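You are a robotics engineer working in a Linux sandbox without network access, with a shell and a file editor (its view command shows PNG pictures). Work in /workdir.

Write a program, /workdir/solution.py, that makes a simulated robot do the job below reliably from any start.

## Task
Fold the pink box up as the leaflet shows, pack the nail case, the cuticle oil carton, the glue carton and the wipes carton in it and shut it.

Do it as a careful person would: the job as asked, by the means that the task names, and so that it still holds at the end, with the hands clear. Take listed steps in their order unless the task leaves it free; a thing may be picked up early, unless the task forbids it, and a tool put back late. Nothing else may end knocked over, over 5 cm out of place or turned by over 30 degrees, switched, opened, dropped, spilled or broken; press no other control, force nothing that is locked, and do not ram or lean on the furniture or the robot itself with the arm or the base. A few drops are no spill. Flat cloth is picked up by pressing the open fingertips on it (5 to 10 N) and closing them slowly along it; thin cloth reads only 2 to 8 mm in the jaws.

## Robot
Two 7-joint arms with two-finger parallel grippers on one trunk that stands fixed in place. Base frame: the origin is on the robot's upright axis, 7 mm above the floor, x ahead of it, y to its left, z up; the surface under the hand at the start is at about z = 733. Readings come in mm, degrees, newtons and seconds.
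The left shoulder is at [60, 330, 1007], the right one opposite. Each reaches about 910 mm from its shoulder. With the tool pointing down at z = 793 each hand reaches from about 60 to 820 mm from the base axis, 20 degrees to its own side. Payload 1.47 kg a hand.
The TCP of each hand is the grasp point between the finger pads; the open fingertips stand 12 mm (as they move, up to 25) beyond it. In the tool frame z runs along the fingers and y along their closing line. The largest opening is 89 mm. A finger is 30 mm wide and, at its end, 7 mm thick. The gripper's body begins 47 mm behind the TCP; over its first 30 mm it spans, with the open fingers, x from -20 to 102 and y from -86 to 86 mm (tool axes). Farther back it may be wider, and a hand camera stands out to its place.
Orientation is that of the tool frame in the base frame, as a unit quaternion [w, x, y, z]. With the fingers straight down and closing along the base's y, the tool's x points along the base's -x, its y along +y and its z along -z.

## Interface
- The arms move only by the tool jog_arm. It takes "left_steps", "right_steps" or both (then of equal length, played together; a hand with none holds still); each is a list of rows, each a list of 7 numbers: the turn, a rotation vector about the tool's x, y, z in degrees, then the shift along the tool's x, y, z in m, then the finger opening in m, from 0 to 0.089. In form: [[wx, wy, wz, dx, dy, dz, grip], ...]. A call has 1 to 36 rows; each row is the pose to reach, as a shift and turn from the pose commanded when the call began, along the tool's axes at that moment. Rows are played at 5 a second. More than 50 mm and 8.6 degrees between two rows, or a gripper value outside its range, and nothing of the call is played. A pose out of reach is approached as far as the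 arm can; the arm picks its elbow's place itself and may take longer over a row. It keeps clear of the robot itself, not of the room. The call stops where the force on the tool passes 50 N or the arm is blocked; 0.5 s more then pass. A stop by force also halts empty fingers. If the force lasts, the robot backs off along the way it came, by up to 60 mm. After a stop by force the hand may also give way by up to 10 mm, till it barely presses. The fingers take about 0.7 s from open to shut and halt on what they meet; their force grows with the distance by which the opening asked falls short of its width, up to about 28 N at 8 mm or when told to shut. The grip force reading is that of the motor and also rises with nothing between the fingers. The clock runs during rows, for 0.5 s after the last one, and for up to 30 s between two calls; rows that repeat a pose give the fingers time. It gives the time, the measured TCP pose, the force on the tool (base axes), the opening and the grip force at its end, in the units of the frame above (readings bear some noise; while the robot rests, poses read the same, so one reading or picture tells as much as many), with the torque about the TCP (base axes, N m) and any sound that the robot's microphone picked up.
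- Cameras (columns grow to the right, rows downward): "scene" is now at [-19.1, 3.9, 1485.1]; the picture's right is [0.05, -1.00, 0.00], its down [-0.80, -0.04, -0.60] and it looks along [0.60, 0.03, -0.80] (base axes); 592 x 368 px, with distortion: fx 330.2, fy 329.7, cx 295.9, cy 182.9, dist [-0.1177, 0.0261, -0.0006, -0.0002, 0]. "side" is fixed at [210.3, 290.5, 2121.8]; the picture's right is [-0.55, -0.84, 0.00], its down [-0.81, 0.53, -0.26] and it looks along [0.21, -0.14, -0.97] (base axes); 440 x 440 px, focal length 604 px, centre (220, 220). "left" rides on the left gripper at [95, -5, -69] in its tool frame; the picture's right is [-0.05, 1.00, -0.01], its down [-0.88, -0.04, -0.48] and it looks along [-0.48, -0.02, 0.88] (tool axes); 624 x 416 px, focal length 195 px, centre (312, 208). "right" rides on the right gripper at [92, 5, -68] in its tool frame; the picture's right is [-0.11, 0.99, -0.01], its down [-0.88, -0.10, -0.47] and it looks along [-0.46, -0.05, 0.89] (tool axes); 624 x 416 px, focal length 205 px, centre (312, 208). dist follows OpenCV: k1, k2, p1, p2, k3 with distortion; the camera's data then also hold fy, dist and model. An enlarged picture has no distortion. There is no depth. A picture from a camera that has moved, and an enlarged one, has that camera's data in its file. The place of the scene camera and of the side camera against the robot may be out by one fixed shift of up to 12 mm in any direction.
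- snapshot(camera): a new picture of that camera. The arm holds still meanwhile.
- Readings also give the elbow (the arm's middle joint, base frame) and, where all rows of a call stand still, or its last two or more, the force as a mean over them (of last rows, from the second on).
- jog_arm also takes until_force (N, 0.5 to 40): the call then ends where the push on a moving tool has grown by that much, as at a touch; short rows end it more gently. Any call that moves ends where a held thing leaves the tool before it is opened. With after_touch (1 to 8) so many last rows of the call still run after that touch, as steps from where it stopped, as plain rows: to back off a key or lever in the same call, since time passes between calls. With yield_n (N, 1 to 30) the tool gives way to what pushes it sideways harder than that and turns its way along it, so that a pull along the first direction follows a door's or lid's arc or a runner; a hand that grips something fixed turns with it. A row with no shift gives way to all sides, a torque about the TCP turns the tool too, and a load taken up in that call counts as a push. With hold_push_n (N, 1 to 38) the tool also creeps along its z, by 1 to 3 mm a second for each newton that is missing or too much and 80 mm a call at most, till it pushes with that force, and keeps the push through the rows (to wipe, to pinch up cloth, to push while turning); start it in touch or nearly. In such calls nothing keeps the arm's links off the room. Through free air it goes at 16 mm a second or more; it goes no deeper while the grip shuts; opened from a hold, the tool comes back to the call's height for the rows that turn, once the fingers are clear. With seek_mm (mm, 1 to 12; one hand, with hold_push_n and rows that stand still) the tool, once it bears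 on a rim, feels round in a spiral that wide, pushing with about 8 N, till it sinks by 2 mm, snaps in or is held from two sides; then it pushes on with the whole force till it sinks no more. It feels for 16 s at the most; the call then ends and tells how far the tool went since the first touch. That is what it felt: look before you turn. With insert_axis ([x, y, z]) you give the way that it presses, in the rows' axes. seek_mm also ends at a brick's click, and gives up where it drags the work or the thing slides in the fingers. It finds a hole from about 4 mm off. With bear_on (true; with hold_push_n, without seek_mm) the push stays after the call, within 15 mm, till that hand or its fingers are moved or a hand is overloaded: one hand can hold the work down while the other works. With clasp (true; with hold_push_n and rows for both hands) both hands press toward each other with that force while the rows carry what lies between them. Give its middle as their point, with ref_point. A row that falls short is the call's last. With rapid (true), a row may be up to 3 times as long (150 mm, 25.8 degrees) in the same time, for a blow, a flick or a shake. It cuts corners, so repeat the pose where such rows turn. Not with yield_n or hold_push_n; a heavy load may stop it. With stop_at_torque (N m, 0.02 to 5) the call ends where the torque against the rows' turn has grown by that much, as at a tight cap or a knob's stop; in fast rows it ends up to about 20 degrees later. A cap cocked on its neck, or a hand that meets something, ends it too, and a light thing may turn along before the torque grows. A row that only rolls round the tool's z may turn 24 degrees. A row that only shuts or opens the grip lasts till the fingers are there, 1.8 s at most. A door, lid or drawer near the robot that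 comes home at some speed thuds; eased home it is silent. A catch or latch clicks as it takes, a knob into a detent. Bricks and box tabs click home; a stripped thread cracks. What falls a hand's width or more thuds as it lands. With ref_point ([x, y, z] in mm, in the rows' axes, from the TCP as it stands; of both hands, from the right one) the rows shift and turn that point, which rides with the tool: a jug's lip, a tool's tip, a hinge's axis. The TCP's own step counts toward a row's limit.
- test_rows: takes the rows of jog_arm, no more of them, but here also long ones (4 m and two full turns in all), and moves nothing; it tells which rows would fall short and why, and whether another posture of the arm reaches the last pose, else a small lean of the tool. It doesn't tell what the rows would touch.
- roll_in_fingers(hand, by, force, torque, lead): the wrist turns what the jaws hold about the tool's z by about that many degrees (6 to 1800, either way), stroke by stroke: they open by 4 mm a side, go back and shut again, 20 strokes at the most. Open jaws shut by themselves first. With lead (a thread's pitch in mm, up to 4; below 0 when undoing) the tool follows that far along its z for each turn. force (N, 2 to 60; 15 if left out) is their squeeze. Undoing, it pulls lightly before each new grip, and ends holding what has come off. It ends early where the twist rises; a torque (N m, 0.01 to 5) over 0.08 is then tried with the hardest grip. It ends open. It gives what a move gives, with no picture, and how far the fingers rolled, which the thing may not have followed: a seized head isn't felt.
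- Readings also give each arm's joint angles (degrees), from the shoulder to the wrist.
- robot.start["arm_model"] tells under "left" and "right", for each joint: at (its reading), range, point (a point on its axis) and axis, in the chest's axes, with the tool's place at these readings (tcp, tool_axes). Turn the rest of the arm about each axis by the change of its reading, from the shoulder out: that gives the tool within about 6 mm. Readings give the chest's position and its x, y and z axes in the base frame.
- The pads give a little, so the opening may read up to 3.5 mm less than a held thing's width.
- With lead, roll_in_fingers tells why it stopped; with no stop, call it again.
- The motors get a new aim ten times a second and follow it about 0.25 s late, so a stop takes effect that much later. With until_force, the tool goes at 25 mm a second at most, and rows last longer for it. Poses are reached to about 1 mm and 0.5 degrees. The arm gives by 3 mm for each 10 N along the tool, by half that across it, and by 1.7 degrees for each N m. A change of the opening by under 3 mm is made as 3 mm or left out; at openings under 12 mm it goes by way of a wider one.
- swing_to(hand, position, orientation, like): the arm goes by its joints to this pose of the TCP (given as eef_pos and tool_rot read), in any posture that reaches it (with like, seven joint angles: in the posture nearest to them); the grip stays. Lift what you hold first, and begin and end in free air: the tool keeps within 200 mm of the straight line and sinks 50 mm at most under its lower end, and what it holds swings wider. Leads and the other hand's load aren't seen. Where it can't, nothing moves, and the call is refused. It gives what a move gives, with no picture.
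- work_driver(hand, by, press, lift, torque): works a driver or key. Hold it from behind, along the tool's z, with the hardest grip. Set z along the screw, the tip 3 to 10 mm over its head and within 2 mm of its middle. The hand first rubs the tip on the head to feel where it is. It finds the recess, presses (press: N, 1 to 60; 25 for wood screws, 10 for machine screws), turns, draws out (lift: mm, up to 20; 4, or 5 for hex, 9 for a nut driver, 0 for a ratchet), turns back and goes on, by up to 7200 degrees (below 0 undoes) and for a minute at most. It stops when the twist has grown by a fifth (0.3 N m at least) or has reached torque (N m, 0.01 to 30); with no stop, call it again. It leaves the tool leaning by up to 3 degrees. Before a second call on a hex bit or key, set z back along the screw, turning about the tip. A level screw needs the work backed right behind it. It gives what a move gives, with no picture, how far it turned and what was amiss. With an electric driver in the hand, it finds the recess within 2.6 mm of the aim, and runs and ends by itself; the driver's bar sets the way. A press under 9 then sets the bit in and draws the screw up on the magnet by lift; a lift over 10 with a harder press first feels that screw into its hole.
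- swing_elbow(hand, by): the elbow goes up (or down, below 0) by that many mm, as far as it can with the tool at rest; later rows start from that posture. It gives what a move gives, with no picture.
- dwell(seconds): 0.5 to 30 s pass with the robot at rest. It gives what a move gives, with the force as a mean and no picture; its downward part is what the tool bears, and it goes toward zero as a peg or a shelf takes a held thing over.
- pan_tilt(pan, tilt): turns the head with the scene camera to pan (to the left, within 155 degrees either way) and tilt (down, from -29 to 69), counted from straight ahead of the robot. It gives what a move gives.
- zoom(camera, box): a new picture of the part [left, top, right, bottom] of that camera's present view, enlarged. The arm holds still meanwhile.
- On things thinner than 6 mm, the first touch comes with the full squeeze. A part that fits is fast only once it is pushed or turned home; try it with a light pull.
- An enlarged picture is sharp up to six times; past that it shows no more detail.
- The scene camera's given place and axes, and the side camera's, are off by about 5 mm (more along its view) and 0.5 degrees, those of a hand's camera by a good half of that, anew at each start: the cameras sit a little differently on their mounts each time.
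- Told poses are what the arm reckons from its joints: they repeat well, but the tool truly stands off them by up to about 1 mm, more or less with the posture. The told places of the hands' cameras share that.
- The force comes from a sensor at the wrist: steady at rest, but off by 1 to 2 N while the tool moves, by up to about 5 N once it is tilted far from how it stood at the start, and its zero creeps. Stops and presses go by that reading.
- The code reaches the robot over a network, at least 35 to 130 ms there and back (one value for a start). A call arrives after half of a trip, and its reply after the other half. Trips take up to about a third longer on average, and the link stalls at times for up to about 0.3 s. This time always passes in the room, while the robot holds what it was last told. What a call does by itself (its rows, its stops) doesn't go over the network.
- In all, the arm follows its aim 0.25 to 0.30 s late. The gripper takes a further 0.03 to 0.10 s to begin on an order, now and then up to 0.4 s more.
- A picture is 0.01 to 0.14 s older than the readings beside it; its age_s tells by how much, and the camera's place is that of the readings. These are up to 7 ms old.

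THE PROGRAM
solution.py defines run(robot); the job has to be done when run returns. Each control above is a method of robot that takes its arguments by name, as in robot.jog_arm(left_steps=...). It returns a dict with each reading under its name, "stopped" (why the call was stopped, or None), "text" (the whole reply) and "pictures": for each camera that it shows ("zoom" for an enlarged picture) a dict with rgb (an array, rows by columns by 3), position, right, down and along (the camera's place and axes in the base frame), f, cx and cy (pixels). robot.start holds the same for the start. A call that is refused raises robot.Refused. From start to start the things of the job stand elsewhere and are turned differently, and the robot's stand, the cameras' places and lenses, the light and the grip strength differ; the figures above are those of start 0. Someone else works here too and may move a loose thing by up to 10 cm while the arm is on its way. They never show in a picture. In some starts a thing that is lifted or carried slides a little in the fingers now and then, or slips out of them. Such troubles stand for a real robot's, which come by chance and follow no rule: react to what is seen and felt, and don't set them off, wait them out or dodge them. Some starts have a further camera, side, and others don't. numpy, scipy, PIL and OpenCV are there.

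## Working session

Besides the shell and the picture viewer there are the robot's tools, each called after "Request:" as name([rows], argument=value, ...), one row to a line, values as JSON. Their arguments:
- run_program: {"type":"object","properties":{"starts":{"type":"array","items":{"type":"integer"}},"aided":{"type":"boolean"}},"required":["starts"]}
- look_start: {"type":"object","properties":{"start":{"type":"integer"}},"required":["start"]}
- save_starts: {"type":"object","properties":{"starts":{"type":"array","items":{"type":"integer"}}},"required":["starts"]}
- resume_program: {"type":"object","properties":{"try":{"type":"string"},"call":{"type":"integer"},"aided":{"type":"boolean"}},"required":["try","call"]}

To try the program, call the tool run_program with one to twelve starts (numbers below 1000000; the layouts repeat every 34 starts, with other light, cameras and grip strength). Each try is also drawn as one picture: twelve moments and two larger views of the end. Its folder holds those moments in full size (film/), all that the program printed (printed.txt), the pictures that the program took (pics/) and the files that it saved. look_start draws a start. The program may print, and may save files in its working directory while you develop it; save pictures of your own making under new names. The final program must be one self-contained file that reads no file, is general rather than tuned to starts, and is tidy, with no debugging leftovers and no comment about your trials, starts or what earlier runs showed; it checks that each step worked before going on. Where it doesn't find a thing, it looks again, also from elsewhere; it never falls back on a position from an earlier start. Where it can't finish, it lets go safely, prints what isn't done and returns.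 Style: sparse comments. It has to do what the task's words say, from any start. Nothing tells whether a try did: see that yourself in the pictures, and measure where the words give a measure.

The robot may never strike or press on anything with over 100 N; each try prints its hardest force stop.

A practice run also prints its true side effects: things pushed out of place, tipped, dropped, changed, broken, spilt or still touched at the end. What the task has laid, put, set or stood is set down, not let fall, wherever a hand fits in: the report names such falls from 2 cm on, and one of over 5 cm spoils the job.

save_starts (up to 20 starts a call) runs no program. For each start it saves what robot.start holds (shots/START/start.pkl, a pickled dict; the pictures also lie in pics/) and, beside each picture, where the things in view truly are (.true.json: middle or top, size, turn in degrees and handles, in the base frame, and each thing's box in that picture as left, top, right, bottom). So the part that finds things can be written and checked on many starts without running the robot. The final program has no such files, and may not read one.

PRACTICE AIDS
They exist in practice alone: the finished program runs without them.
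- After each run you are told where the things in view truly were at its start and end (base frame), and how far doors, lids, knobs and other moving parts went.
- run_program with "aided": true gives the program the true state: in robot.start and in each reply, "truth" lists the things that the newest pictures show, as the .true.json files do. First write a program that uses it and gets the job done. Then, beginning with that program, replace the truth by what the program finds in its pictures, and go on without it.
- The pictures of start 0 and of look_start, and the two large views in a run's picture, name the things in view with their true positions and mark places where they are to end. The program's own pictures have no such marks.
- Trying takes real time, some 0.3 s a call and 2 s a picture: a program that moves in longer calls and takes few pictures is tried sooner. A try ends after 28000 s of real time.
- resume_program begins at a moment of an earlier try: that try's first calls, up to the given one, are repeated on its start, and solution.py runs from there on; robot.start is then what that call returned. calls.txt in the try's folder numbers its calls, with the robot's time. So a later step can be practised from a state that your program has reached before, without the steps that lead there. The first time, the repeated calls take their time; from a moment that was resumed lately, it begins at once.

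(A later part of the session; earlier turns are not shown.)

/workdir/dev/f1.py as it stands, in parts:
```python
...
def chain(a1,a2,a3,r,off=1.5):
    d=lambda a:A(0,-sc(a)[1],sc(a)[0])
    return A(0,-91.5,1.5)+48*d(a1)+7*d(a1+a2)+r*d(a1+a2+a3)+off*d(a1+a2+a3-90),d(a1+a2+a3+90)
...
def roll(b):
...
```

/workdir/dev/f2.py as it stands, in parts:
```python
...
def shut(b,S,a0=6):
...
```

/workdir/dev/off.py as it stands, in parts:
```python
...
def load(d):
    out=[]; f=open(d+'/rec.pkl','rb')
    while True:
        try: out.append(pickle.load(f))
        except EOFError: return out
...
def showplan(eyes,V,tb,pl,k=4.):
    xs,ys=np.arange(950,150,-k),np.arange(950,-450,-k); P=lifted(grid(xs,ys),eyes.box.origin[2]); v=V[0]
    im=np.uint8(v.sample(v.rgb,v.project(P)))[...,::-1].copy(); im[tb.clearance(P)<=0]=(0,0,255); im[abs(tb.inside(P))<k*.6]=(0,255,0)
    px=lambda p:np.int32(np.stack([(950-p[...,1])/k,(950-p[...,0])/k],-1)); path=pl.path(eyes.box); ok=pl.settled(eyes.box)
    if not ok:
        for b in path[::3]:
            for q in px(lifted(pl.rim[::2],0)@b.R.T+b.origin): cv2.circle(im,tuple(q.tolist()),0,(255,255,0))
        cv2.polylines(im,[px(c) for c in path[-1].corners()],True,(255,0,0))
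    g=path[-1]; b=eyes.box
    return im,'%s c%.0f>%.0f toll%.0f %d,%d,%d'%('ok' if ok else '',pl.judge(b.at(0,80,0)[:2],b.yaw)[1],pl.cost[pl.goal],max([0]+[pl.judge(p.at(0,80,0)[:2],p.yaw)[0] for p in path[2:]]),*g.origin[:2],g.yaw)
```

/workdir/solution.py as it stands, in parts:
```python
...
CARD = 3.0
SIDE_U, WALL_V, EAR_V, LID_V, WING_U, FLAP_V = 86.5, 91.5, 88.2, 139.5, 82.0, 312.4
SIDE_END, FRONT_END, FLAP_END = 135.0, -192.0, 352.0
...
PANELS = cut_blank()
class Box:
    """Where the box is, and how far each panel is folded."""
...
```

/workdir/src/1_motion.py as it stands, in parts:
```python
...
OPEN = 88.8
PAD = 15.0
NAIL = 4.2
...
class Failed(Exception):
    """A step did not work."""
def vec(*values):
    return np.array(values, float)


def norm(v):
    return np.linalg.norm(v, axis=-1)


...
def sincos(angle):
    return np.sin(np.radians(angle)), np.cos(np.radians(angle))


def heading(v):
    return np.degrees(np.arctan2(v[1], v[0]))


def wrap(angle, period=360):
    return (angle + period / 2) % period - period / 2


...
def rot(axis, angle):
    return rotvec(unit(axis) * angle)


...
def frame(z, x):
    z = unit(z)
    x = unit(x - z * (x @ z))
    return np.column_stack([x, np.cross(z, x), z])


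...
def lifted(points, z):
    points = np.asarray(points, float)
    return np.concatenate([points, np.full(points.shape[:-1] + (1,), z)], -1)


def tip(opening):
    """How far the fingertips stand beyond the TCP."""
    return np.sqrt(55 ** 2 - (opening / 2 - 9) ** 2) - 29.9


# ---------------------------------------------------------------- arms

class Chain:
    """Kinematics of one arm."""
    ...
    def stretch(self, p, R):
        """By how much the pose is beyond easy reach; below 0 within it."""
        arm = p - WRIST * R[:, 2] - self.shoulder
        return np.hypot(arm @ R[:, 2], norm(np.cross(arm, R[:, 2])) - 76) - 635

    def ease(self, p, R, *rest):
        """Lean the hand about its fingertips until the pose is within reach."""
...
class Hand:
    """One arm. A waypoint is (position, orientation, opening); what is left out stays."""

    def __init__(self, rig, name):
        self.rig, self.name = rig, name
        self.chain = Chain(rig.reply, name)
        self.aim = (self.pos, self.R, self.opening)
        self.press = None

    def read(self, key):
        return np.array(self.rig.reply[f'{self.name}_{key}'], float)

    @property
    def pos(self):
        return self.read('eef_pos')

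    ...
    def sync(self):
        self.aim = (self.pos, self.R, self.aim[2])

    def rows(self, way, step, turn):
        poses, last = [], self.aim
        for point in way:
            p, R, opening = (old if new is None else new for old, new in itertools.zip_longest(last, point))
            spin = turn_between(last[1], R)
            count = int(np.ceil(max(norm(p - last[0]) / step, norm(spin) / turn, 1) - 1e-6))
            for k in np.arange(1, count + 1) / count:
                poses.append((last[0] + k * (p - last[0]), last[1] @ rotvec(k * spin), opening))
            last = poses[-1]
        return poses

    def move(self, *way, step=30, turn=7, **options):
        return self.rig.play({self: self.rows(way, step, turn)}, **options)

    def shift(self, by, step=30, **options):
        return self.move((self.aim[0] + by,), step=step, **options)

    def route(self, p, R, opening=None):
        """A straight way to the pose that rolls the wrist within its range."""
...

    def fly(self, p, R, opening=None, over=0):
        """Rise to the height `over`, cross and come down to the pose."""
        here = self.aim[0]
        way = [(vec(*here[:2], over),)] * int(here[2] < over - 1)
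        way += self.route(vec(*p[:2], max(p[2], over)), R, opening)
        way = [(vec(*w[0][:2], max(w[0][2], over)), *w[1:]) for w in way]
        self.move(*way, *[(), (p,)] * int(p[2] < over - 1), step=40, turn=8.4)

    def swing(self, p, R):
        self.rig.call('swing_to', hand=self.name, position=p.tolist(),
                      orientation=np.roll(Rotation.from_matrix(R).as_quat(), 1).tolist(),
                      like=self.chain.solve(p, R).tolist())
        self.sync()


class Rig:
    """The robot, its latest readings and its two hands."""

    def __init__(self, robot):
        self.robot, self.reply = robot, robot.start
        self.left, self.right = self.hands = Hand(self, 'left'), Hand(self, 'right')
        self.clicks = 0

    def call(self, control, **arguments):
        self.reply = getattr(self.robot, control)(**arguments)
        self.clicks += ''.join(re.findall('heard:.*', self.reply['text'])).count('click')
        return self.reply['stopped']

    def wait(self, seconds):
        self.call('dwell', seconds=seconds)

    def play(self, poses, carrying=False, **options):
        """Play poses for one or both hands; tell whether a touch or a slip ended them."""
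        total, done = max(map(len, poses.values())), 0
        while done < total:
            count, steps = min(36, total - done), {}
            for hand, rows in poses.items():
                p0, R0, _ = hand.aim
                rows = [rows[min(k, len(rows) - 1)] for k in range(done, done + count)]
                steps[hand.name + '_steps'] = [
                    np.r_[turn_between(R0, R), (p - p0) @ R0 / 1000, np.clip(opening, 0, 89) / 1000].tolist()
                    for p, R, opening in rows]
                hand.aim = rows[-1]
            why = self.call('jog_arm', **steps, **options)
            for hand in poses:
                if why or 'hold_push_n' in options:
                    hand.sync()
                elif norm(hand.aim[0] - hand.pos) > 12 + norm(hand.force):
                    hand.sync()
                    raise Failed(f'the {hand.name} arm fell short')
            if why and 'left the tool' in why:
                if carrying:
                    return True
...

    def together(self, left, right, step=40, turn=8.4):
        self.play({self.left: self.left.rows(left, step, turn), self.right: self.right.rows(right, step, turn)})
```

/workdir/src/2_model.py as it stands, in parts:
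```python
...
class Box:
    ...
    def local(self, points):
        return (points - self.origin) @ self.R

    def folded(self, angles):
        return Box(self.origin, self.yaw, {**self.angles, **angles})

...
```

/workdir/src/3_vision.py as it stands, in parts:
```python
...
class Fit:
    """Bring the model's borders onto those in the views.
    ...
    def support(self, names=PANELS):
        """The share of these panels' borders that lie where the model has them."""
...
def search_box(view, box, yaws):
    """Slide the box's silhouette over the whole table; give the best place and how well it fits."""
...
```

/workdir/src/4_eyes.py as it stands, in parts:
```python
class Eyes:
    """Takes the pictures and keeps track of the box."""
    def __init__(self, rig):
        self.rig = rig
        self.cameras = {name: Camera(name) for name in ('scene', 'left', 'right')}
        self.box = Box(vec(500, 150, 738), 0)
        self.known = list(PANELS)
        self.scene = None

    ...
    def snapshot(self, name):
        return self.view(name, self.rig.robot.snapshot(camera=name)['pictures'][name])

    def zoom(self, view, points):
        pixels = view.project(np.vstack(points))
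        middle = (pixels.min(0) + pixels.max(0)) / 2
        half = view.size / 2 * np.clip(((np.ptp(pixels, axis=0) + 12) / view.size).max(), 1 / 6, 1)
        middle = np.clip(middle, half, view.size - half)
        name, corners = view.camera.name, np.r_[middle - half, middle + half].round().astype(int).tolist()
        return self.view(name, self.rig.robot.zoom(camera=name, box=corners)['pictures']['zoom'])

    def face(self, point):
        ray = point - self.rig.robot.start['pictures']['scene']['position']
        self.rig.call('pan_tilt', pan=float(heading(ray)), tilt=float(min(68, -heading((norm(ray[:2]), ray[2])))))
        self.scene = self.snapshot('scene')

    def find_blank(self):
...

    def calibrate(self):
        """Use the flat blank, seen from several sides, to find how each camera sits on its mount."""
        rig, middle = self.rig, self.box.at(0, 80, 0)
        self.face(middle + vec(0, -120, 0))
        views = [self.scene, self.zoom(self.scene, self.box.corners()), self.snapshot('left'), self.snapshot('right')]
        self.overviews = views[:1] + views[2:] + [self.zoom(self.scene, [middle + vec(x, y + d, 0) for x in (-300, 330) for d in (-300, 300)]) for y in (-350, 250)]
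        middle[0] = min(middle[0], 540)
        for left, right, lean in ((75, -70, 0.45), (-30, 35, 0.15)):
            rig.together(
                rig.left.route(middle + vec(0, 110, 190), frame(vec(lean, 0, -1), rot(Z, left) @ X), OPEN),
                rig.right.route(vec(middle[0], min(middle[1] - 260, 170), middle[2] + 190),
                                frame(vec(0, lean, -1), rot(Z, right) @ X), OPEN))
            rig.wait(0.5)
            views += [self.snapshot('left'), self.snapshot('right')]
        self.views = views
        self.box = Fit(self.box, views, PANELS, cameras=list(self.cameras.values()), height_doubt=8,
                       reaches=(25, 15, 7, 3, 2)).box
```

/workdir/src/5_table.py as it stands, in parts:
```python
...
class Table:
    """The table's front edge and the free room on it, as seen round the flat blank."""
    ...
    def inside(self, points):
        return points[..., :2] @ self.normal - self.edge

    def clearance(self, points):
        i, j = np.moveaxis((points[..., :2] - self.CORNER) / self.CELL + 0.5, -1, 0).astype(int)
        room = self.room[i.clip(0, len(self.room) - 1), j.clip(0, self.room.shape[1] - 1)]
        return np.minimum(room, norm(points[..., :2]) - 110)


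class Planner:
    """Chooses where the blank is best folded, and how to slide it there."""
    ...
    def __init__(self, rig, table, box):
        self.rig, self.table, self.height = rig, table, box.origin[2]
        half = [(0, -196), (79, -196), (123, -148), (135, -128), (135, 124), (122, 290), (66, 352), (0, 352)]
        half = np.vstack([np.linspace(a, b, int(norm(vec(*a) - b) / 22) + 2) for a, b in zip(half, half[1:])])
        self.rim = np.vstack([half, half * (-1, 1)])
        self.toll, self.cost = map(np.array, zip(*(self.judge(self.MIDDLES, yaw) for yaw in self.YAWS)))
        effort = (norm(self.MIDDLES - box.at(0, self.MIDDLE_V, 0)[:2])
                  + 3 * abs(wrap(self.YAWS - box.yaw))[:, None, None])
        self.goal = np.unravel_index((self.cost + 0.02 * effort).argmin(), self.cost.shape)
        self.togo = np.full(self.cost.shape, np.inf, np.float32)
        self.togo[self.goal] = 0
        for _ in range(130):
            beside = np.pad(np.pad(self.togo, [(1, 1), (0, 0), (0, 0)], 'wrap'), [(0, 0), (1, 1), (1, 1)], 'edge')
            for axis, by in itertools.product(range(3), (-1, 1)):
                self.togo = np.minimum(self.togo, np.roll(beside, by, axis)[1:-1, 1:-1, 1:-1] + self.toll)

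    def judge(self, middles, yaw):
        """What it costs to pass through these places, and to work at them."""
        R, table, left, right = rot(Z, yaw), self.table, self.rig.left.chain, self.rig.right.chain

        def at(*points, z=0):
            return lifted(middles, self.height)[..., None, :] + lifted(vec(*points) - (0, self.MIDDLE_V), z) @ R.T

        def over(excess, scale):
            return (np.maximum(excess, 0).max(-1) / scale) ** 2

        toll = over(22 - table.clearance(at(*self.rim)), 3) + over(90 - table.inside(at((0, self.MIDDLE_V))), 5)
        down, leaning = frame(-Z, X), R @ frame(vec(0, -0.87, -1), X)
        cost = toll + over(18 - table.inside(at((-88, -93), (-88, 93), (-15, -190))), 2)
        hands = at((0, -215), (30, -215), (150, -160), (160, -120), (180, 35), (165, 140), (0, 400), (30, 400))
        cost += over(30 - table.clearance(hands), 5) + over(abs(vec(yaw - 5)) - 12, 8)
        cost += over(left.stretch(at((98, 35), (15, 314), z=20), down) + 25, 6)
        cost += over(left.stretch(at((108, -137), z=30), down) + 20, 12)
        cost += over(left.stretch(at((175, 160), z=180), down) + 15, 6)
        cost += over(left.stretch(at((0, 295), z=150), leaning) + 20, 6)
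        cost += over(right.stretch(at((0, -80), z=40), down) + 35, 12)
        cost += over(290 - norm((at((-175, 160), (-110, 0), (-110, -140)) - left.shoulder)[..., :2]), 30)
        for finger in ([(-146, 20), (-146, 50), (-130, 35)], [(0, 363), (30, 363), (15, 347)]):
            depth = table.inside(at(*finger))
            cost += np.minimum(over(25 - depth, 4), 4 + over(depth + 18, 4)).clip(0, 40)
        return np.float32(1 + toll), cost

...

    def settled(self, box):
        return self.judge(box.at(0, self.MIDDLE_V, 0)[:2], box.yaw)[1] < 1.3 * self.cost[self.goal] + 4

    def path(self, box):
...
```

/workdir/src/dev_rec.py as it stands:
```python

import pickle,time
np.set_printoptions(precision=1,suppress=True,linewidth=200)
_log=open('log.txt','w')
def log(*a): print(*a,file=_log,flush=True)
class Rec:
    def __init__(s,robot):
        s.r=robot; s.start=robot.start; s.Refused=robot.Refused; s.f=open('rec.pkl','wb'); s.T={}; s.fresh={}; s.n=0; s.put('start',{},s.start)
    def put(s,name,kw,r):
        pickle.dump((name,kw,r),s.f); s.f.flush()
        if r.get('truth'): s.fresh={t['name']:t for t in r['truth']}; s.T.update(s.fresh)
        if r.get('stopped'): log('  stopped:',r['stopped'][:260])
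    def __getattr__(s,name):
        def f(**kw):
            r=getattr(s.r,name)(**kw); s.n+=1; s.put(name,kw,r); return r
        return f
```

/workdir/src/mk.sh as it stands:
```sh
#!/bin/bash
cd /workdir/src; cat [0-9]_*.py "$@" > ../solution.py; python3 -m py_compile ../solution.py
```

View /workdir/v/a.png

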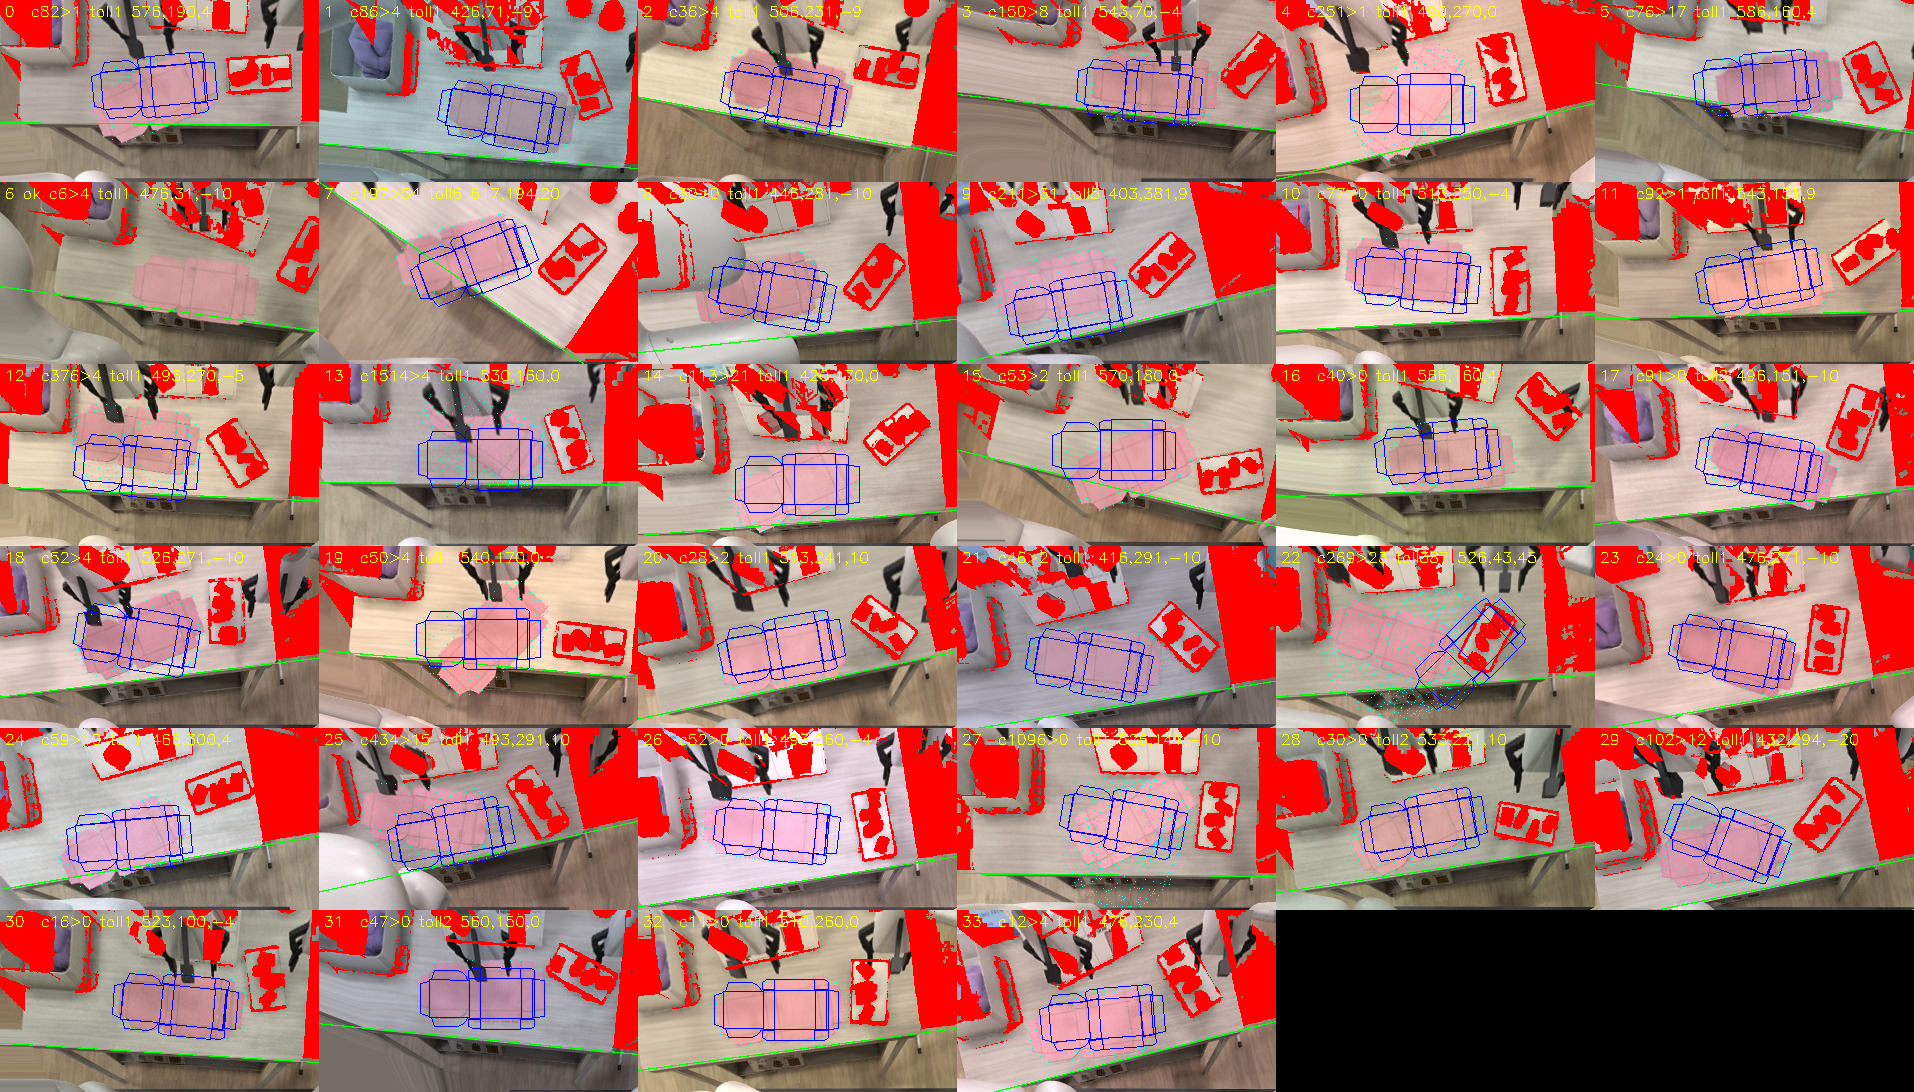

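```bash
cd /workdir && python3 - <<'E'
s=open('src/5_table.py').read()
i=s.index("        self.toll, self.cost ="); j=s.index("    def judge(")
s=s[:i]+'''        toll, cost = map(np.array, zip(*(self.judge(self.MIDDLES, yaw) for yaw in self.YAWS)))
        middle = box.at(0, self.MIDDLE_V, 0)[:2]
        start = (abs(wrap(self.YAWS - box.yaw)).argmin(),
                 *np.unravel_index(norm(self.MIDDLES - middle).argmin(), cost.shape[1:]))
        effort = np.full(cost.shape, np.inf, np.float32)
        effort[start] = 0
        for _ in range(80):
            beside = np.pad(np.pad(effort, [(1, 1), (0, 0), (0, 0)], 'wrap'), [(0, 0), (1, 1), (1, 1)], 'edge')
            for axis, by in itertools.product(range(3), (-1, 1)):
                effort = np.minimum(effort, np.roll(beside, by, axis)[1:-1, 1:-1, 1:-1] + toll)
        cell = np.unravel_index((cost + 0.15 * effort).argmin(), cost.shape)
        self.gain = self.judge(middle, box.yaw)[1] - 1.25 * cost[cell]
        self.path = []
        while cell != start:
            self.path.insert(0, self.pose(self.YAWS[cell[0]], self.MIDDLES[cell[1:]]))
            around = [tuple(np.add(cell, step) % cost.shape) for step in itertools.product((-1, 0, 1), repeat=3)]
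            cell = min((c for c in around if abs(np.subtract(c, cell)[1:]).max() < 2), key=effort.__getitem__)

'''+s[j:s.index("    def settled(")]
s=s.replace("self.rim = np.vstack([half, half * (-1, 1)])","self.rim = np.vstack([half, half * (-1, 1), half[::3] * (0, 1)])")
s=s.replace('''        for finger in ([(-146, 20), (-146, 50), (-130, 35)], [(0, 363), (30, 363), (15, 347)]):
            depth = table.inside(at(*finger))
            cost += np.minimum(over(25 - depth, 4), 4 + over(depth + 18, 4)).clip(0, 40)
''','''        for finger, overhang in (([(-146, 20), (-146, 50), (-130, 35)], 18), ([(0, 363), (30, 363), (15, 347)], 6)):
            depth = table.inside(at(*finger))
            cost += np.minimum(over(22 - depth, 5), overhang + over(depth + 18, 5)).clip(0, 25)
''')
open('src/5_table.py','w').write(s)

s=open('src/1_motion.py').read()
s=s.replace('''    """One arm. A waypoint is (position, orientation, opening); what is left out stays."""
''','''    """One arm.

    A waypoint is (position, orientation, opening); what is left out stays as it is.
    A bare number between waypoints sets the length of the rows that follow.
    """
''')
s=s.replace('''    def rows(self, way, step, turn):
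        poses, last = [], self.aim
        for point in way:
''','''    def rows(self, way, turn=8.4):
        poses, last, step = [], self.aim, 40
        for point in way:
            if np.isscalar(point):
                step = point
                continue
''')
s=s.replace('''    def move(self, *way, step=30, turn=7, **options):
        return self.rig.play({self: self.rows(way, step, turn)}, **options)

    def shift(self, by, step=30, **options):
        return self.move((self.aim[0] + by,), step=step, **options)
''','''    def move(self, *way, turn=8.4, **options):
        return self.rig.play({self: self.rows(way, turn)}, **options)

    def shift(self, by, step=25, **options):
        return self.move(step, (self.aim[0] + by,), **options)
''')
s=s.replace("*[(), (p,)] * int(p[2] < over - 1), step=40, turn=8.4)","*[(), 25, (p,)] * int(p[2] < over - 1), **options)").replace("def fly(self, p, R, opening=None, over=0):","def fly(self, p, R, opening=None, over=0, **options):").replace("        self.move(*way, *[()","        return self.move(*way, *[()")
s=s.replace('''    def together(self, left, right, step=40, turn=8.4):
        self.play({self.left: self.left.rows(left, step, turn), self.right: self.right.rows(right, step, turn)})
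''','''    def together(self, left, right):
        self.play({self.left: self.left.rows(left), self.right: self.right.rows(right)})
''')
s=s.replace('''        self.sync()


class Rig''','''        self.sync()

    def bear_on(self, p, force):
        self.press = self.give @ Z * -force
        self.move(15, (p + 8 * Z,), (), 3, (p,), (), 5, (p + self.press,))
        self.move((), (), (), hold_push_n=force, bear_on=True, insert_axis=(-Z @ self.aim[1]).tolist())

    def let_go(self):
        if self.press is not None:
            press, self.press = self.press, None
            self.aim = (self.pos + press, *self.aim[1:])
            self.move(8, (self.pos - 0.1 * press,), (self.pos - 0.1 * press + 10 * Z,))
            self.sync()

    def meet_edge(self, p, out, push, depth):
        """Land beside a flat edge and push against it; tell how far from p it was felt.

        Where no table lies beside the edge, the finger goes `depth` below the table's level.
        """
        beside = p + 5 * out
        self.move(15, (beside + 8 * Z,), (beside + 4 * Z,))
        idle = self.force
        for below in (1, 2.2, 3.4):
            self.move(2, (beside - below * Z,))
            landed = self.force[2] - idle[2] > 1.5
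            if landed:
                break
        else:
            self.move(2, (beside - depth * Z,))
        give = self.give
        self.shift(-7.5 * out, 3)
        for _ in range(6):
            force = self.force - idle
            if force @ out > 0.88 * push:
                return self.aim[0] + give @ force - p
            rise = (force[2] - 2.5) * landed
            change = give @ (out * max(force @ out - push, -9) + Z * rise)
            self.shift(vec(*change[:2], min(change[2], give[2, 2] * rise)), 3)
        raise Failed("the card's edge was not felt")


class Rig''')
s=s.replace('''

# ---------------------------------------------------------------- arms''','''

def lowest(R):
    """From the TCP to the lowest point of the shut fingertips."""
    down = -np.sign(R[2]) * (abs(R[2]) > 0.03)
    return R @ vec(PAD * down[0], NAIL * down[1], tip(0))


# ---------------------------------------------------------------- arms''')
open('src/1_motion.py','w').write(s)

s=open('src/4_eyes.py').read()
s=s.replace("        self.known = list(PANELS)\n","")
s=s[:s.index("    def calibrate(self):")]+'''    def calibrate(self, views, height_doubt, reaches):
        """Use the flat blank, seen from several sides, to find how each camera sits on its mount."""
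        fit = Fit(self.box, views, PANELS, [], list(self.cameras.values()), height_doubt, reaches)
        if fit.support() < 0.65:
            for camera in self.cameras.values():
                camera.error = np.zeros(6)
            raise Failed('the views of the flat box do not agree')
        self.box = fit.box

    def look(self, *guesses):
        """Measure the box. Each guess is a set of hinge angles; the first is the likeliest."""
        guesses = [self.box.folded(guess) for guess in guesses or [{}]]
        moved = [name for name in PANELS if any(g.angles[name] != self.box.angles[name] for g in guesses)]
        for name, panel in PANELS.items():
            moved += [name] * (panel.parent in moved)
        views = [self.zoom(self.scene, self.box.corners() + guesses[0].corners()),
                 self.snapshot('left'), self.snapshot('right')]
        fit = self.best_fit(guesses, views, moved or PANELS, (7, 3, 2))
        if fit.support() < 0.42:
            self.scene = self.snapshot('scene')
            yaws = self.box.yaw + np.arange(-60, 61, 4)
            guesses = [search_box(self.scene, guess, yaws)[1] for guess in guesses[:3]] + guesses
            views[0] = self.zoom(self.scene, self.box.corners() + guesses[0].corners())
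            fit = max(fit, self.best_fit(guesses, views, PANELS, (14, 7, 3, 2)), key=Fit.support)
        if fit.support() < 0.25:
            raise Failed('the box is not as expected in the pictures')
        self.box = fit.box
        return fit

    @staticmethod
    def best_fit(guesses, views, judged, reaches):
        fits = []
        for guess in guesses:
            loose = [name for name, angle in guess.angles.items() if angle]
            fits.append(Fit(guess, views, PANELS, loose, reaches=reaches))
            if fits[-1].support(judged) > 0.6:
                break
        return max(fits, key=lambda fit: fit.support(judged))

'''
open('src/4_eyes.py','w').write(s)
E
cat > src/7_fold.py <<'E'

# ---------------------------------------------------------------- folding

class Bench:
    """What all steps share: the robot, the eyes and a hand that holds the box down."""

    def __init__(self, robot):
        self.rig = Rig(robot)
        self.left, self.right = self.rig.hands
        self.eyes = Eyes(self.rig)
        self.table = self.pinned = None
        self.retries = 0

    @property
    def box(self):
        return self.eyes.box

    def height(self, above):
        return self.box.origin[2] + above

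    def pin(self, hand, spot, slope, force=35):
        """Hold the box down at a spot, the hand leaning along v by this slope."""
        if self.pinned == (hand, spot):
            return
        self.unpin()
        for _ in range(3):
            R = self.box.R @ frame(vec(0, slope, -1), X)
            p = self.box.at(*spot) - lowest(R)
            hand.fly(p + 30 * Z, R, 0, over=self.height(105))
            self.eyes.look()
            if norm(self.box.at(*spot) - lowest(R) - p) < 5:
                hand.bear_on(self.box.at(*spot) - lowest(R), force)
                self.pinned = hand, spot
                return
        raise Failed('the box keeps moving')

    def unpin(self):
        self.pinned = None
        for hand in self.rig.hands:
            hand.let_go()

    def stand_by(self, hand, u, v, z=150):
        hand.fly(*hand.chain.ease(self.box.at(u, v, z), frame(-Z, self.box.u)), over=self.height(110))

    def withdraw(self):
        """Take both hands off the work."""
        self.unpin()
        for hand in self.rig.hands:
            hand.sync()
            if 1 < hand.opening < 75:
                hand.move((None, None, hand.opening + 12))
            back = hand.aim[0] - 35 * hand.aim[1][:, 2]
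            hand.move(15, (back,), 25, hand.chain.ease(vec(*back[:2], max(back[2], self.height(140))), hand.aim[1]))

    def park(self, swing=False):
        R = frame(vec(0.4, 0, -1), X)
        spots = vec(560, 330, 1130), vec(560, -170, 1130)
        if swing:
            for hand, spot in zip(self.rig.hands, spots):
                hand.swing(spot, R)
        else:
            self.rig.together(*(hand.route(spot, R) for hand, spot in zip(self.rig.hands, spots)))


class Setup(Bench):
    def survey(self):
        rig, eyes = self.rig, self.eyes
        self.park(swing=True)
        eyes.find_blank()
        middle = self.box.at(0, 80, 0)
        eyes.face(middle - 120 * Y)
        overviews = [eyes.snapshot('left'), eyes.snapshot('right')]
        for y in (-350, 250):
            corners = [middle + vec(x, y + side, 0) for x in (-250, 330) for side in (-300, 300)]
            overviews.append(eyes.zoom(eyes.scene, corners))
        views = overviews + [eyes.zoom(eyes.scene, self.box.corners())]
        x, y, z = min(middle[0], 540), middle[1], self.height(190)
        for left, right, lean in ((75, -70, 0.4), (-30, 35, 0.1)):
            rig.together(
                self.left.route(vec(x, y + 110, z), frame(vec(lean, 0, -1), rot(Z, left) @ X), OPEN),
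                self.right.route(vec(x, min(y - 240, 160), z), frame(vec(lean, 0.1, -1), rot(Z, right) @ X), OPEN))
            rig.wait(0.5)
            views += [eyes.snapshot('left'), eyes.snapshot('right')]
        eyes.calibrate(views, 8, (25, 15, 7, 3))
        self.feel_table()
        eyes.calibrate(views, 0.01, (5, 2))
        self.table = Table(overviews, self.box)

    def feel_table(self):
        hand, box = self.left, self.box
        p = box.at(0, 0, CARD + tip(0))
        hand.fly(p + 14 * Z, frame(-Z, X), 0, over=self.height(60))
        if not hand.move(2, (p - 12 * Z,), until_force=3):
            raise Failed('the table was not felt')
        level = hand.pos[2] - tip(0) - CARD - 0.2
        hand.shift(90 * Z)
        if abs(self.eyes.look().box.local(hand.pos)[:2]).max() > 80:
            raise Failed('the box was moved')
        self.eyes.box = Box(vec(*box.origin[:2], level), box.yaw)

    def slide(self):
        """Bring the blank to where both hands can work on it."""
        for strokes in range(8):
            self.eyes.look()
            plan = Planner(self.rig, self.table, self.box)
            if plan.gain < 5 + 2 * strokes or not plan.path:
                return
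            self.stroke([self.box] + plan.path)
        raise Failed('the flat box could not be slid into reach')

    def stroke(self, path):
        """Press two fingertips on the blank and take it along as much of the path as they can."""
        spots = lifted([(u, v) for v in (-165, -115, -55, 0, 55, 115, 195, 235, 275)
                        for u in (-105, -55, 0, 55, 105) if abs(u) < 60 or v > -140], CARD)
        tracks = np.array([spots @ box.R.T + box.origin for box in path])
        leans = frame(vec(0.25, -0.25, -1), X), frame(vec(0.3, 0.6, -1), X)
        free = (self.table.inside(tracks) > 25) & (self.table.clearance(tracks) > 60)
        left, right = (free & (hand.chain.stretch(tracks - lowest(R), R) < -10) & (tracks[..., 0] > 330)
                       for hand, R in zip(self.rig.hands, leans))
        apart = tracks[:, :, None] - tracks[:, None]
        good = left[:, :, None] & right[:, None] & (apart[..., 1] > 130) & (norm(apart) > 200)
        lengths = good.cumprod(0).sum(0)
        pair = np.unravel_index((lengths - abs(apart[..., 1].mean(0) - 290) / 1000).argmax(), lengths.shape)
        if lengths[pair] < 2:
            raise Failed('the flat box is out of reach')
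        tracks = [tracks[:lengths[pair], k] - lowest(R) for k, R in zip(pair, leans)]
        self.rig.together(*(hand.route(track[0] + 60 * Z, R, 0) for hand, track, R in zip(self.rig.hands, tracks, leans)))
        self.eyes.look()
        if norm(self.box.origin - path[0].origin) + 3 * abs(self.box.yaw - path[0].yaw) > 8:
            return
        ways = []
        for hand, track in zip(self.rig.hands, tracks):
            pressed = track + hand.give @ Z * -14
            pressed = ndimage.uniform_filter1d(np.pad(pressed, [(1, 1), (0, 0)], 'edge').repeat(2, 0), 5, 0)
            ways.append([15, (track[0] + 6 * Z,), (), (track[0],), 40, *[(p,) for p in pressed], (), (),
                         (track[-1] + 3 * Z,), (track[-1] + 80 * Z,)])
        self.rig.together(*ways)
        self.eyes.box = path[lengths[pair] - 1]


class Walls(Bench):
    def side(self, s):
        hand, name = self.left, ('side', s)
        if not self.pinned:
            hand.fly(self.box.at(s * 90, 110, 120), frame(-Z, self.box.v), OPEN, over=self.height(110))
        self.pin(self.right, (0, -25, CARD), 0.7)
        if self.box.angles[name] < 12:
            self.lift_side(s)
        out = s * self.box.u
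        R, finger = self.side_grip(s)
        hinge, length = self.box.at(s * SIDE_U, 35, 0) - finger, SIDE_END - SIDE_U
        if self.box.angles[name] >= 12:
            hand.fly(hinge + out * (length + 6) + 8 * Z, R, OPEN, over=self.height(85))
        give = hand.give

        def pushing(angle):
            sin, cos = sincos(angle)
            across = cos * Z - sin * out
            if angle < 90:
                return hinge + out * (length * cos + 1.5 * sin) + Z * np.clip(length * sin - 8, 3, 38), across
            return hinge + (length - 9) * (cos * out + sin * Z) + 1.5 * (Z - across), across

        # The crease keeps only about six tenths of the fold, and needs a few seconds to set.
        over = 152 + 3 * self.retries * (self.box.angles[name] > 60)
        hand.move(6, *[(p + 5 * give @ across,) for p, across in map(pushing, [*range(15, over - 2, 8), over])])
        p, across = pushing(over)
        for _ in range(3):
            hand.move(2, (hand.aim[0] + give @ across * ((p - hand.pos) @ across) / (across @ give @ across),), ())
        self.rig.wait(7)
        hand.move(10, (p + 25 * out + 22 * Z,), (p + 50 * out + 22 * Z,), (p + 50 * out + 55 * Z,),
                  30, (p + 30 * out + 100 * Z,))
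        ears = ('ear', s, -1), ('ear', s, 1)
        self.eyes.look(*({name: angle, **dict.fromkeys(ears, ear)}
                         for angle, ear in ((89, -24), (78, -10), (55, -1), (25, -1), (0, 0))))
        self.expect(name, 85, 100)

    def side_grip(self, s):
        R = frame(-Z - 0.065 * s * self.box.u, self.box.v)
        return R, R @ vec(0, s * OPEN / 2, tip(OPEN))

    def lift_side(self, s):
        """Raise a flat side wall by friction on its cut edge, far enough to get a finger under it."""
        hand, out, push = self.left, s * self.box.u, 17 + 2 * self.retries
        R, finger = self.side_grip(s)
        hinge, length = self.box.at(s * SIDE_U, 35, 0) - finger, SIDE_END - SIDE_U
        hand.fly(hinge + out * (length + 5) + 60 * Z, R, OPEN, over=self.height(75))
        felt = hinge + hand.meet_edge(hinge + out * length, out, push, self.edge_depth())
        give, way = hand.give, []
        for angle in np.degrees(np.cumsum(np.r_[0, 0.8 + 0.12 * np.arange(21)]) / length):
            sin, cos = sincos(angle)
            along, across = cos * out + sin * Z, cos * Z - sin * out
            way.append((felt + length * along + give @ (5.5 * min(1, angle / 16) * across - push * along),))
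        hand.move(6, *way)
        raised = norm(hand.force) > 2.5
        hand.move(10, (felt + (length + 8) * along,), (felt + (length + 8) * out + (length * sin + 4) * Z,),
                  (felt + (length + 6) * out + 5 * Z,))
        if not raised:
            raise Failed('the finger slipped off the side wall')

    def edge_depth(self):
        return -0.8 if self.retries % 2 else 1.5

    def expect(self, name, low, high):
        if not low <= self.box.angles[name] <= high:
            raise Failed(f'it stands at {self.box.angles[name]:.0f} degrees')

    def ear(self, s, t):
        hand, name = self.left, ('ear', s, t)
        self.pin(self.right, *(((0, -25, CARD), 0.7) if t > 0 else ((0, -178, CARD), 0.7, 20)))
        box = self.box
        R, hinge, over = frame(-Z, box.v), vec(s * SIDE_U, t * EAR_V, 9), self.height(85)

        def pose(angle, radius, jaw, opening, lead=0.0):
            sin, cos = sincos(angle)
            pad = hinge + vec(s * (1.5 * cos - radius * sin + lead), t * (radius * cos + 1.5 * sin + PAD), 0)
            return hand.chain.ease(box.at(*pad) + jaw * s * opening / 2 * box.u + tip(opening) * Z, R, opening)

        def outer(angle):
            return pose(angle, 42, -1, 45)

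        def inner(angle, opening=55):
            return pose(angle, 38, 1, opening, 12 * np.clip((100 - angle) / 20, 0, 1))

        if box.angles[name] < 35:
            hand.fly(*pose(0, 42, -1, 60, 38), over=over)
            hand.move(12, *map(outer, range(0, 91, 10)), (), (), 20, outer(60), outer(30))
        first = 55 if box.angles[name] > 74 else 15
        hand.fly(*inner(first), over=over)
        last = 160 + 3 * self.retries * (box.angles[name] > 74)
        gap = 38 * sincos(last)[0] + CARD
        hand.move(12, *map(inner, range(first + 9, 125, 12)), (), inner(140, 28 + gap / 2), inner(last, gap), ())
        self.rig.wait(3)
        hand.move(30, inner(120, 40), inner(100, 50), inner(80), inner(55), (), 20, (inner(55)[0] + 80 * Z,))
        self.eyes.look(*({name: angle} for angle in (92, 78, 45, 105, 10, -24)))
        self.expect(name, 85, 104)

    def walk_under(self, hand, t, length, low, push):
        """Raise the front (t = -1) or the lid (t = 1) a little by its edge, then roll the
        finger so that its pad reaches below the edge. Gives the pose that follows the edge."""
        box = self.box
        out, hinge = t * box.v, box.at(PAD, t * WALL_V, 0)
        upright, give = frame(-Z - 0.045 * out, box.u), np.zeros((3, 3))

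        def pose(angle, force, yaw, roll, rolled=1, lean=0):
            sin, cos = sincos(angle)
            along, across = cos * out + sin * Z, cos * Z - sin * out
            R = rot(box.u, -t * lean) @ rot(Z, -t * yaw) @ rot(box.v, -roll) @ upright
            edge = hinge + along * (length - 2.5 * min(1, (angle / 20) ** 2)) - 2 * PAD * rolled * box.u
            finger = vec(PAD - 2 * PAD * rolled, -t * OPEN / 2, tip(OPEN) - 11 * rolled)
            return edge - R @ finger + give @ (150 / length * min(1, angle / 16) * across - force * along), R

        p, R = pose(0, 0, 3, 0, 0)
        hand.fly(p + 5 * out + 60 * Z, R, OPEN, over=self.height(100))
        hinge = hinge + hand.meet_edge(p, out, push, self.edge_depth())
        give = hand.give
        hand.move(20, *[pose(k * low, push, 3, 0, 0) for k in (0, 0.05, 0.1, 0.2, 0.3, 0.45, 0.6, 0.8, 1)],
                  *[pose(low, push, 3, roll, 0) for roll in range(3, 22, 3)],
                  pose(low, push, 0, 21, 0), pose(low, 6.5, -3, 21), pose(low, 6, -5, 21))
        if hand.force @ out < 2.5:
            raise Failed("the finger slipped off the card's edge")
        return pose

    @staticmethod
    def on_roll(front, top, inner, radius):
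        """A point on the outer face of the inner wall, and the way it folds."""
        def ray(angle):
            return vec(0, -sincos(angle)[1], sincos(angle)[0])

        angle = front + top + inner
        point = vec(0, -WALL_V, 1.5) + 48 * ray(front) + 7 * ray(front + top) + radius * ray(angle)
        return point - 1.5 * ray(angle + 90), ray(angle + 90)

    def pin_for_front(self):
        if self.pinned != (self.left, (0, 45, CARD)):
            self.unpin()
            self.stand_by(self.right, 15, -190, 110)
            self.pin(self.left, (0, 45, CARD), -0.45, 33)

    def look_at_front(self, *guesses):
        self.eyes.look(*(dict(zip(('front', 'top', 'inner'), guess)) for guess in guesses))

    def front_wall(self):
        hand = self.right
        self.pin_for_front()
        if self.box.angles['front'] < 7:
            pose = self.walk_under(hand, -1, -FRONT_END - WALL_V, 10, 8)
            hand.move(20, *[pose(angle, 6, -5, 21) for angle in range(12, 61, 3)])
            off = pose(60, 0, -5, 21)[0] + 12 * self.box.R @ vec(0, -0.5, 0.87)
            hand.move(15, (off,), (off - 60 * self.box.v,))
            self.look_at_front((16, 12, 12), (8, 6, 6), (28, 14, 14), (0, 0, 0))
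            self.expect('front', 5, 60)
        box, give = self.box, hand.give

        def pushing(front, top, inner, force, lean):
            R = box.R @ rot(X, lean) @ frame(-Z, X)
            point, across = self.on_roll(front, top, inner, 34)
            return box.at(*point) - R @ vec(0, -NAIL, tip(0)) + give @ box.R @ across * force, R, 0

        p, R, _ = pushing(10, 5, 5, 0, 30)
        hand.move(20, (p - 25 * box.v + 40 * Z, R, 0), 15, (p - 25 * box.v,), (p,), 12,
                  *[pushing(a, 10, 9, 1.5, 30 - a / 5) for a in range(12, 91, 6)], (), (), 8,
                  *[hand.chain.ease(*pushing(90, 0.65 * a, 0.35 * a, 3.5, max(0, 12 - a / 5))) for a in range(25, 96, 10)])
        self.rig.wait(3)
        hand.move(15, *[pushing(*angles, 0, 15) for angles in ((85, 40, 20), (60, 35, 20), (45, 25, 15))],
                  30, (box.at(0, -175, 120),))
        self.look_at_front((51, 54, 26), (45, 40, 20), (60, 60, 30), (30, 20, 15), (16, 12, 12))
        self.expect('front', 35, 75)

    def roll_over(self):
        """Pinch the inner wall down over the ears until its tabs click into the base."""
        hand = self.right
        self.pin_for_front()
        box, give = self.box, hand.give

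        def jaws(outer, lean, opening, force=(0, 0, 0)):
            R = box.R @ rot(X, lean) @ frame(-Z, X)
            return box.at(*outer) - R @ vec(0, opening / 2, tip(opening)) + give @ box.R @ force, R, opening

        def rolled(angle):
            top = min(92, 0.7 * angle)
            inner = self.on_roll(90, top, angle - top, np.interp(angle, [125, 152], [37, 47]))[0]
            outer = vec(0, -93, min(38, inner[2]))
            return jaws(outer, heading((inner - outer)[1:]), norm(inner - outer), (0, 2, -4 * (angle > 75)))

        hand.move(jaws((0, -150, 100), 35, OPEN))
        hand.move(15, jaws((0, -150, 25), 35, OPEN), 10, jaws((0, -120, 28), 35, OPEN),
                  jaws((0, -93, 38), 35, OPEN, 2 * Y), (), 30, rolled(50), (), *map(rolled, range(56, 153, 6)))
        for force in (0, 4, 8, 12, 16, 20, 20):
            p, R, _ = jaws((0, -93, 6.5), 0, max(10, hand.opening - 6), -force * Y)
            hand.move(3, (p, R, 0), ())
            if hand.opening < 11.5:
                break
        home = hand.opening < 11.5
        p, R, _ = jaws((0, -93, 7), 0, max(10, hand.opening))
        hand.move(3, (p,), (), (None, None, min(OPEN, hand.opening + 20)), (), 15, (p + 55 * Z,))
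        if home:
            top = jaws((0, -84, 51), 0, 0)[0]
            hand.move(4, (top + 10 * Z, R, 0), (), (top,), (top - 15 * give @ Z,), (), (), 10, (top,), (top + 50 * Z,))
        self.stand_by(hand, 0, -170)
        self.look_at_front((89.4, 84, 95), (60, 70, 60), (51, 54, 26))
        self.expect('front', 85, 95)
        self.expect('inner', 80, 105)

E
cat > src/9_run.py <<'E'

class Job(Setup, Walls):
    def steps(self):
        ends = ((-1, 'near'), (1, 'far'))
        steps = [('find the box', self.survey), ('bring the box into reach', self.slide)]
        steps += [(f'fold up the {end} side wall', self.side, s) for s, end in ends]
        steps += [(f'fold in the {end} back ear', self.ear, s, 1) for s, end in ends[::-1]]
        steps += [(f'fold in the {end} front ear', self.ear, s, -1) for s, end in ends]
        steps += [('fold up the front wall', self.front_wall), ('roll the inner wall over', self.roll_over)]
        return steps

    def attempt(self, step, *arguments):
        for self.retries in range(4):
            try:
                return step(*arguments)
            except (Failed, self.rig.robot.Refused) as error:
                print('Trouble:', error)
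                if self.retries == 3:
                    raise
                self.withdraw()


def run(robot):
    job = Job(robot)
    steps = job.steps()
    for done, (_, *step) in enumerate(steps):
        try:
            job.attempt(*step)
        except (Failed, robot.Refused):
            print('Not done:', '; '.join(title for title, *_ in steps[done:]))
            job.withdraw()
            return
    print('The box is folded, packed and shut.')
E
cat >> src/dev_rec.py <<'E'
NAMES={'left side':('side',-1),'right side':('side',1),'left back ear':('ear',-1,1),'right back ear':('ear',1,1),'left front ear':('ear',-1,-1),'right front ear':('ear',1,-1),'front wall':'front','wall top':'top','inner wall':'inner','back wall':'back','lid':'lid','left lid wing':('wing',-1),'right lid wing':('wing',1),'lid flap':'flap'}
SH=lambda k:''.join(w[0] for w in k.upper().split()) if ' ' in k else 'LID'
_look=Eyes.look
def look(s,*g):
    t=time.process_time(); old=s.box; fit=_look(s,*g); r=s.rig.robot; b=s.box; T=r.T.get('pink box')
    a=' '.join(f"{SH(k)}={b.angles[n]:.0f}"+(f"/{r.T['pink box '+k]['now']:.0f}" if 'pink box '+k in r.T else '') for k,n in NAMES.items() if abs(b.angles[n]-old.angles[n])>2.5)
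    e=(b.origin+1.5*Z-T['centre'],round(float(b.yaw-T['yaw']),1)) if T else (b.origin,round(float(b.yaw),1))
    if a or fit.support()<.55 or (T and (abs(e[0]).max()>1.2 or abs(e[1])>.7)) or norm(b.origin-old.origin)>2.5: log(f' look#{r.n}',*e,f'moved {norm(b.origin-old.origin):.0f} sup {fit.support():.2f} cpu {time.process_time()-t:.1f}',a)
    return fit
Eyes.look=look
_att=Job.attempt
def attempt(s,step,*a):
    log(f"== {step.__name__}{list(a) or ''} #{s.rig.robot.n} t{s.rig.reply['time_s']:.0f}",*[int(v) for v in (*s.box.origin[:2],s.box.yaw)]*(step.__name__ in('slide','raise_lid','shut') or a==(-1,))); return _att(s,step,*a)
Job.attempt=attempt
_pr=print
def print(*a,**k): _pr(*a,**k) if k else log('!!',*a)
def resumed(robot):
    if 'arm_model' not in robot.start: robot.start['arm_model']=pickle.load(open('/workdir/shots/0/start.pkl','rb'))['arm_model']
    return Job(Rec(robot))
_run=run
def run(robot): _run(Rec(robot))
E
sed -i "s/path=pl.path(eyes.box); ok=pl.settled(eyes.box)/path=[eyes.box]+pl.path; ok=pl.gain<5/; s/pl.cost\[pl.goal\]/pl.judge(g.at(0,80,0)[:2],g.yaw)[1]/" dev/off.py
src/mk.sh dev_rec.py
```

```text
(no output)
```

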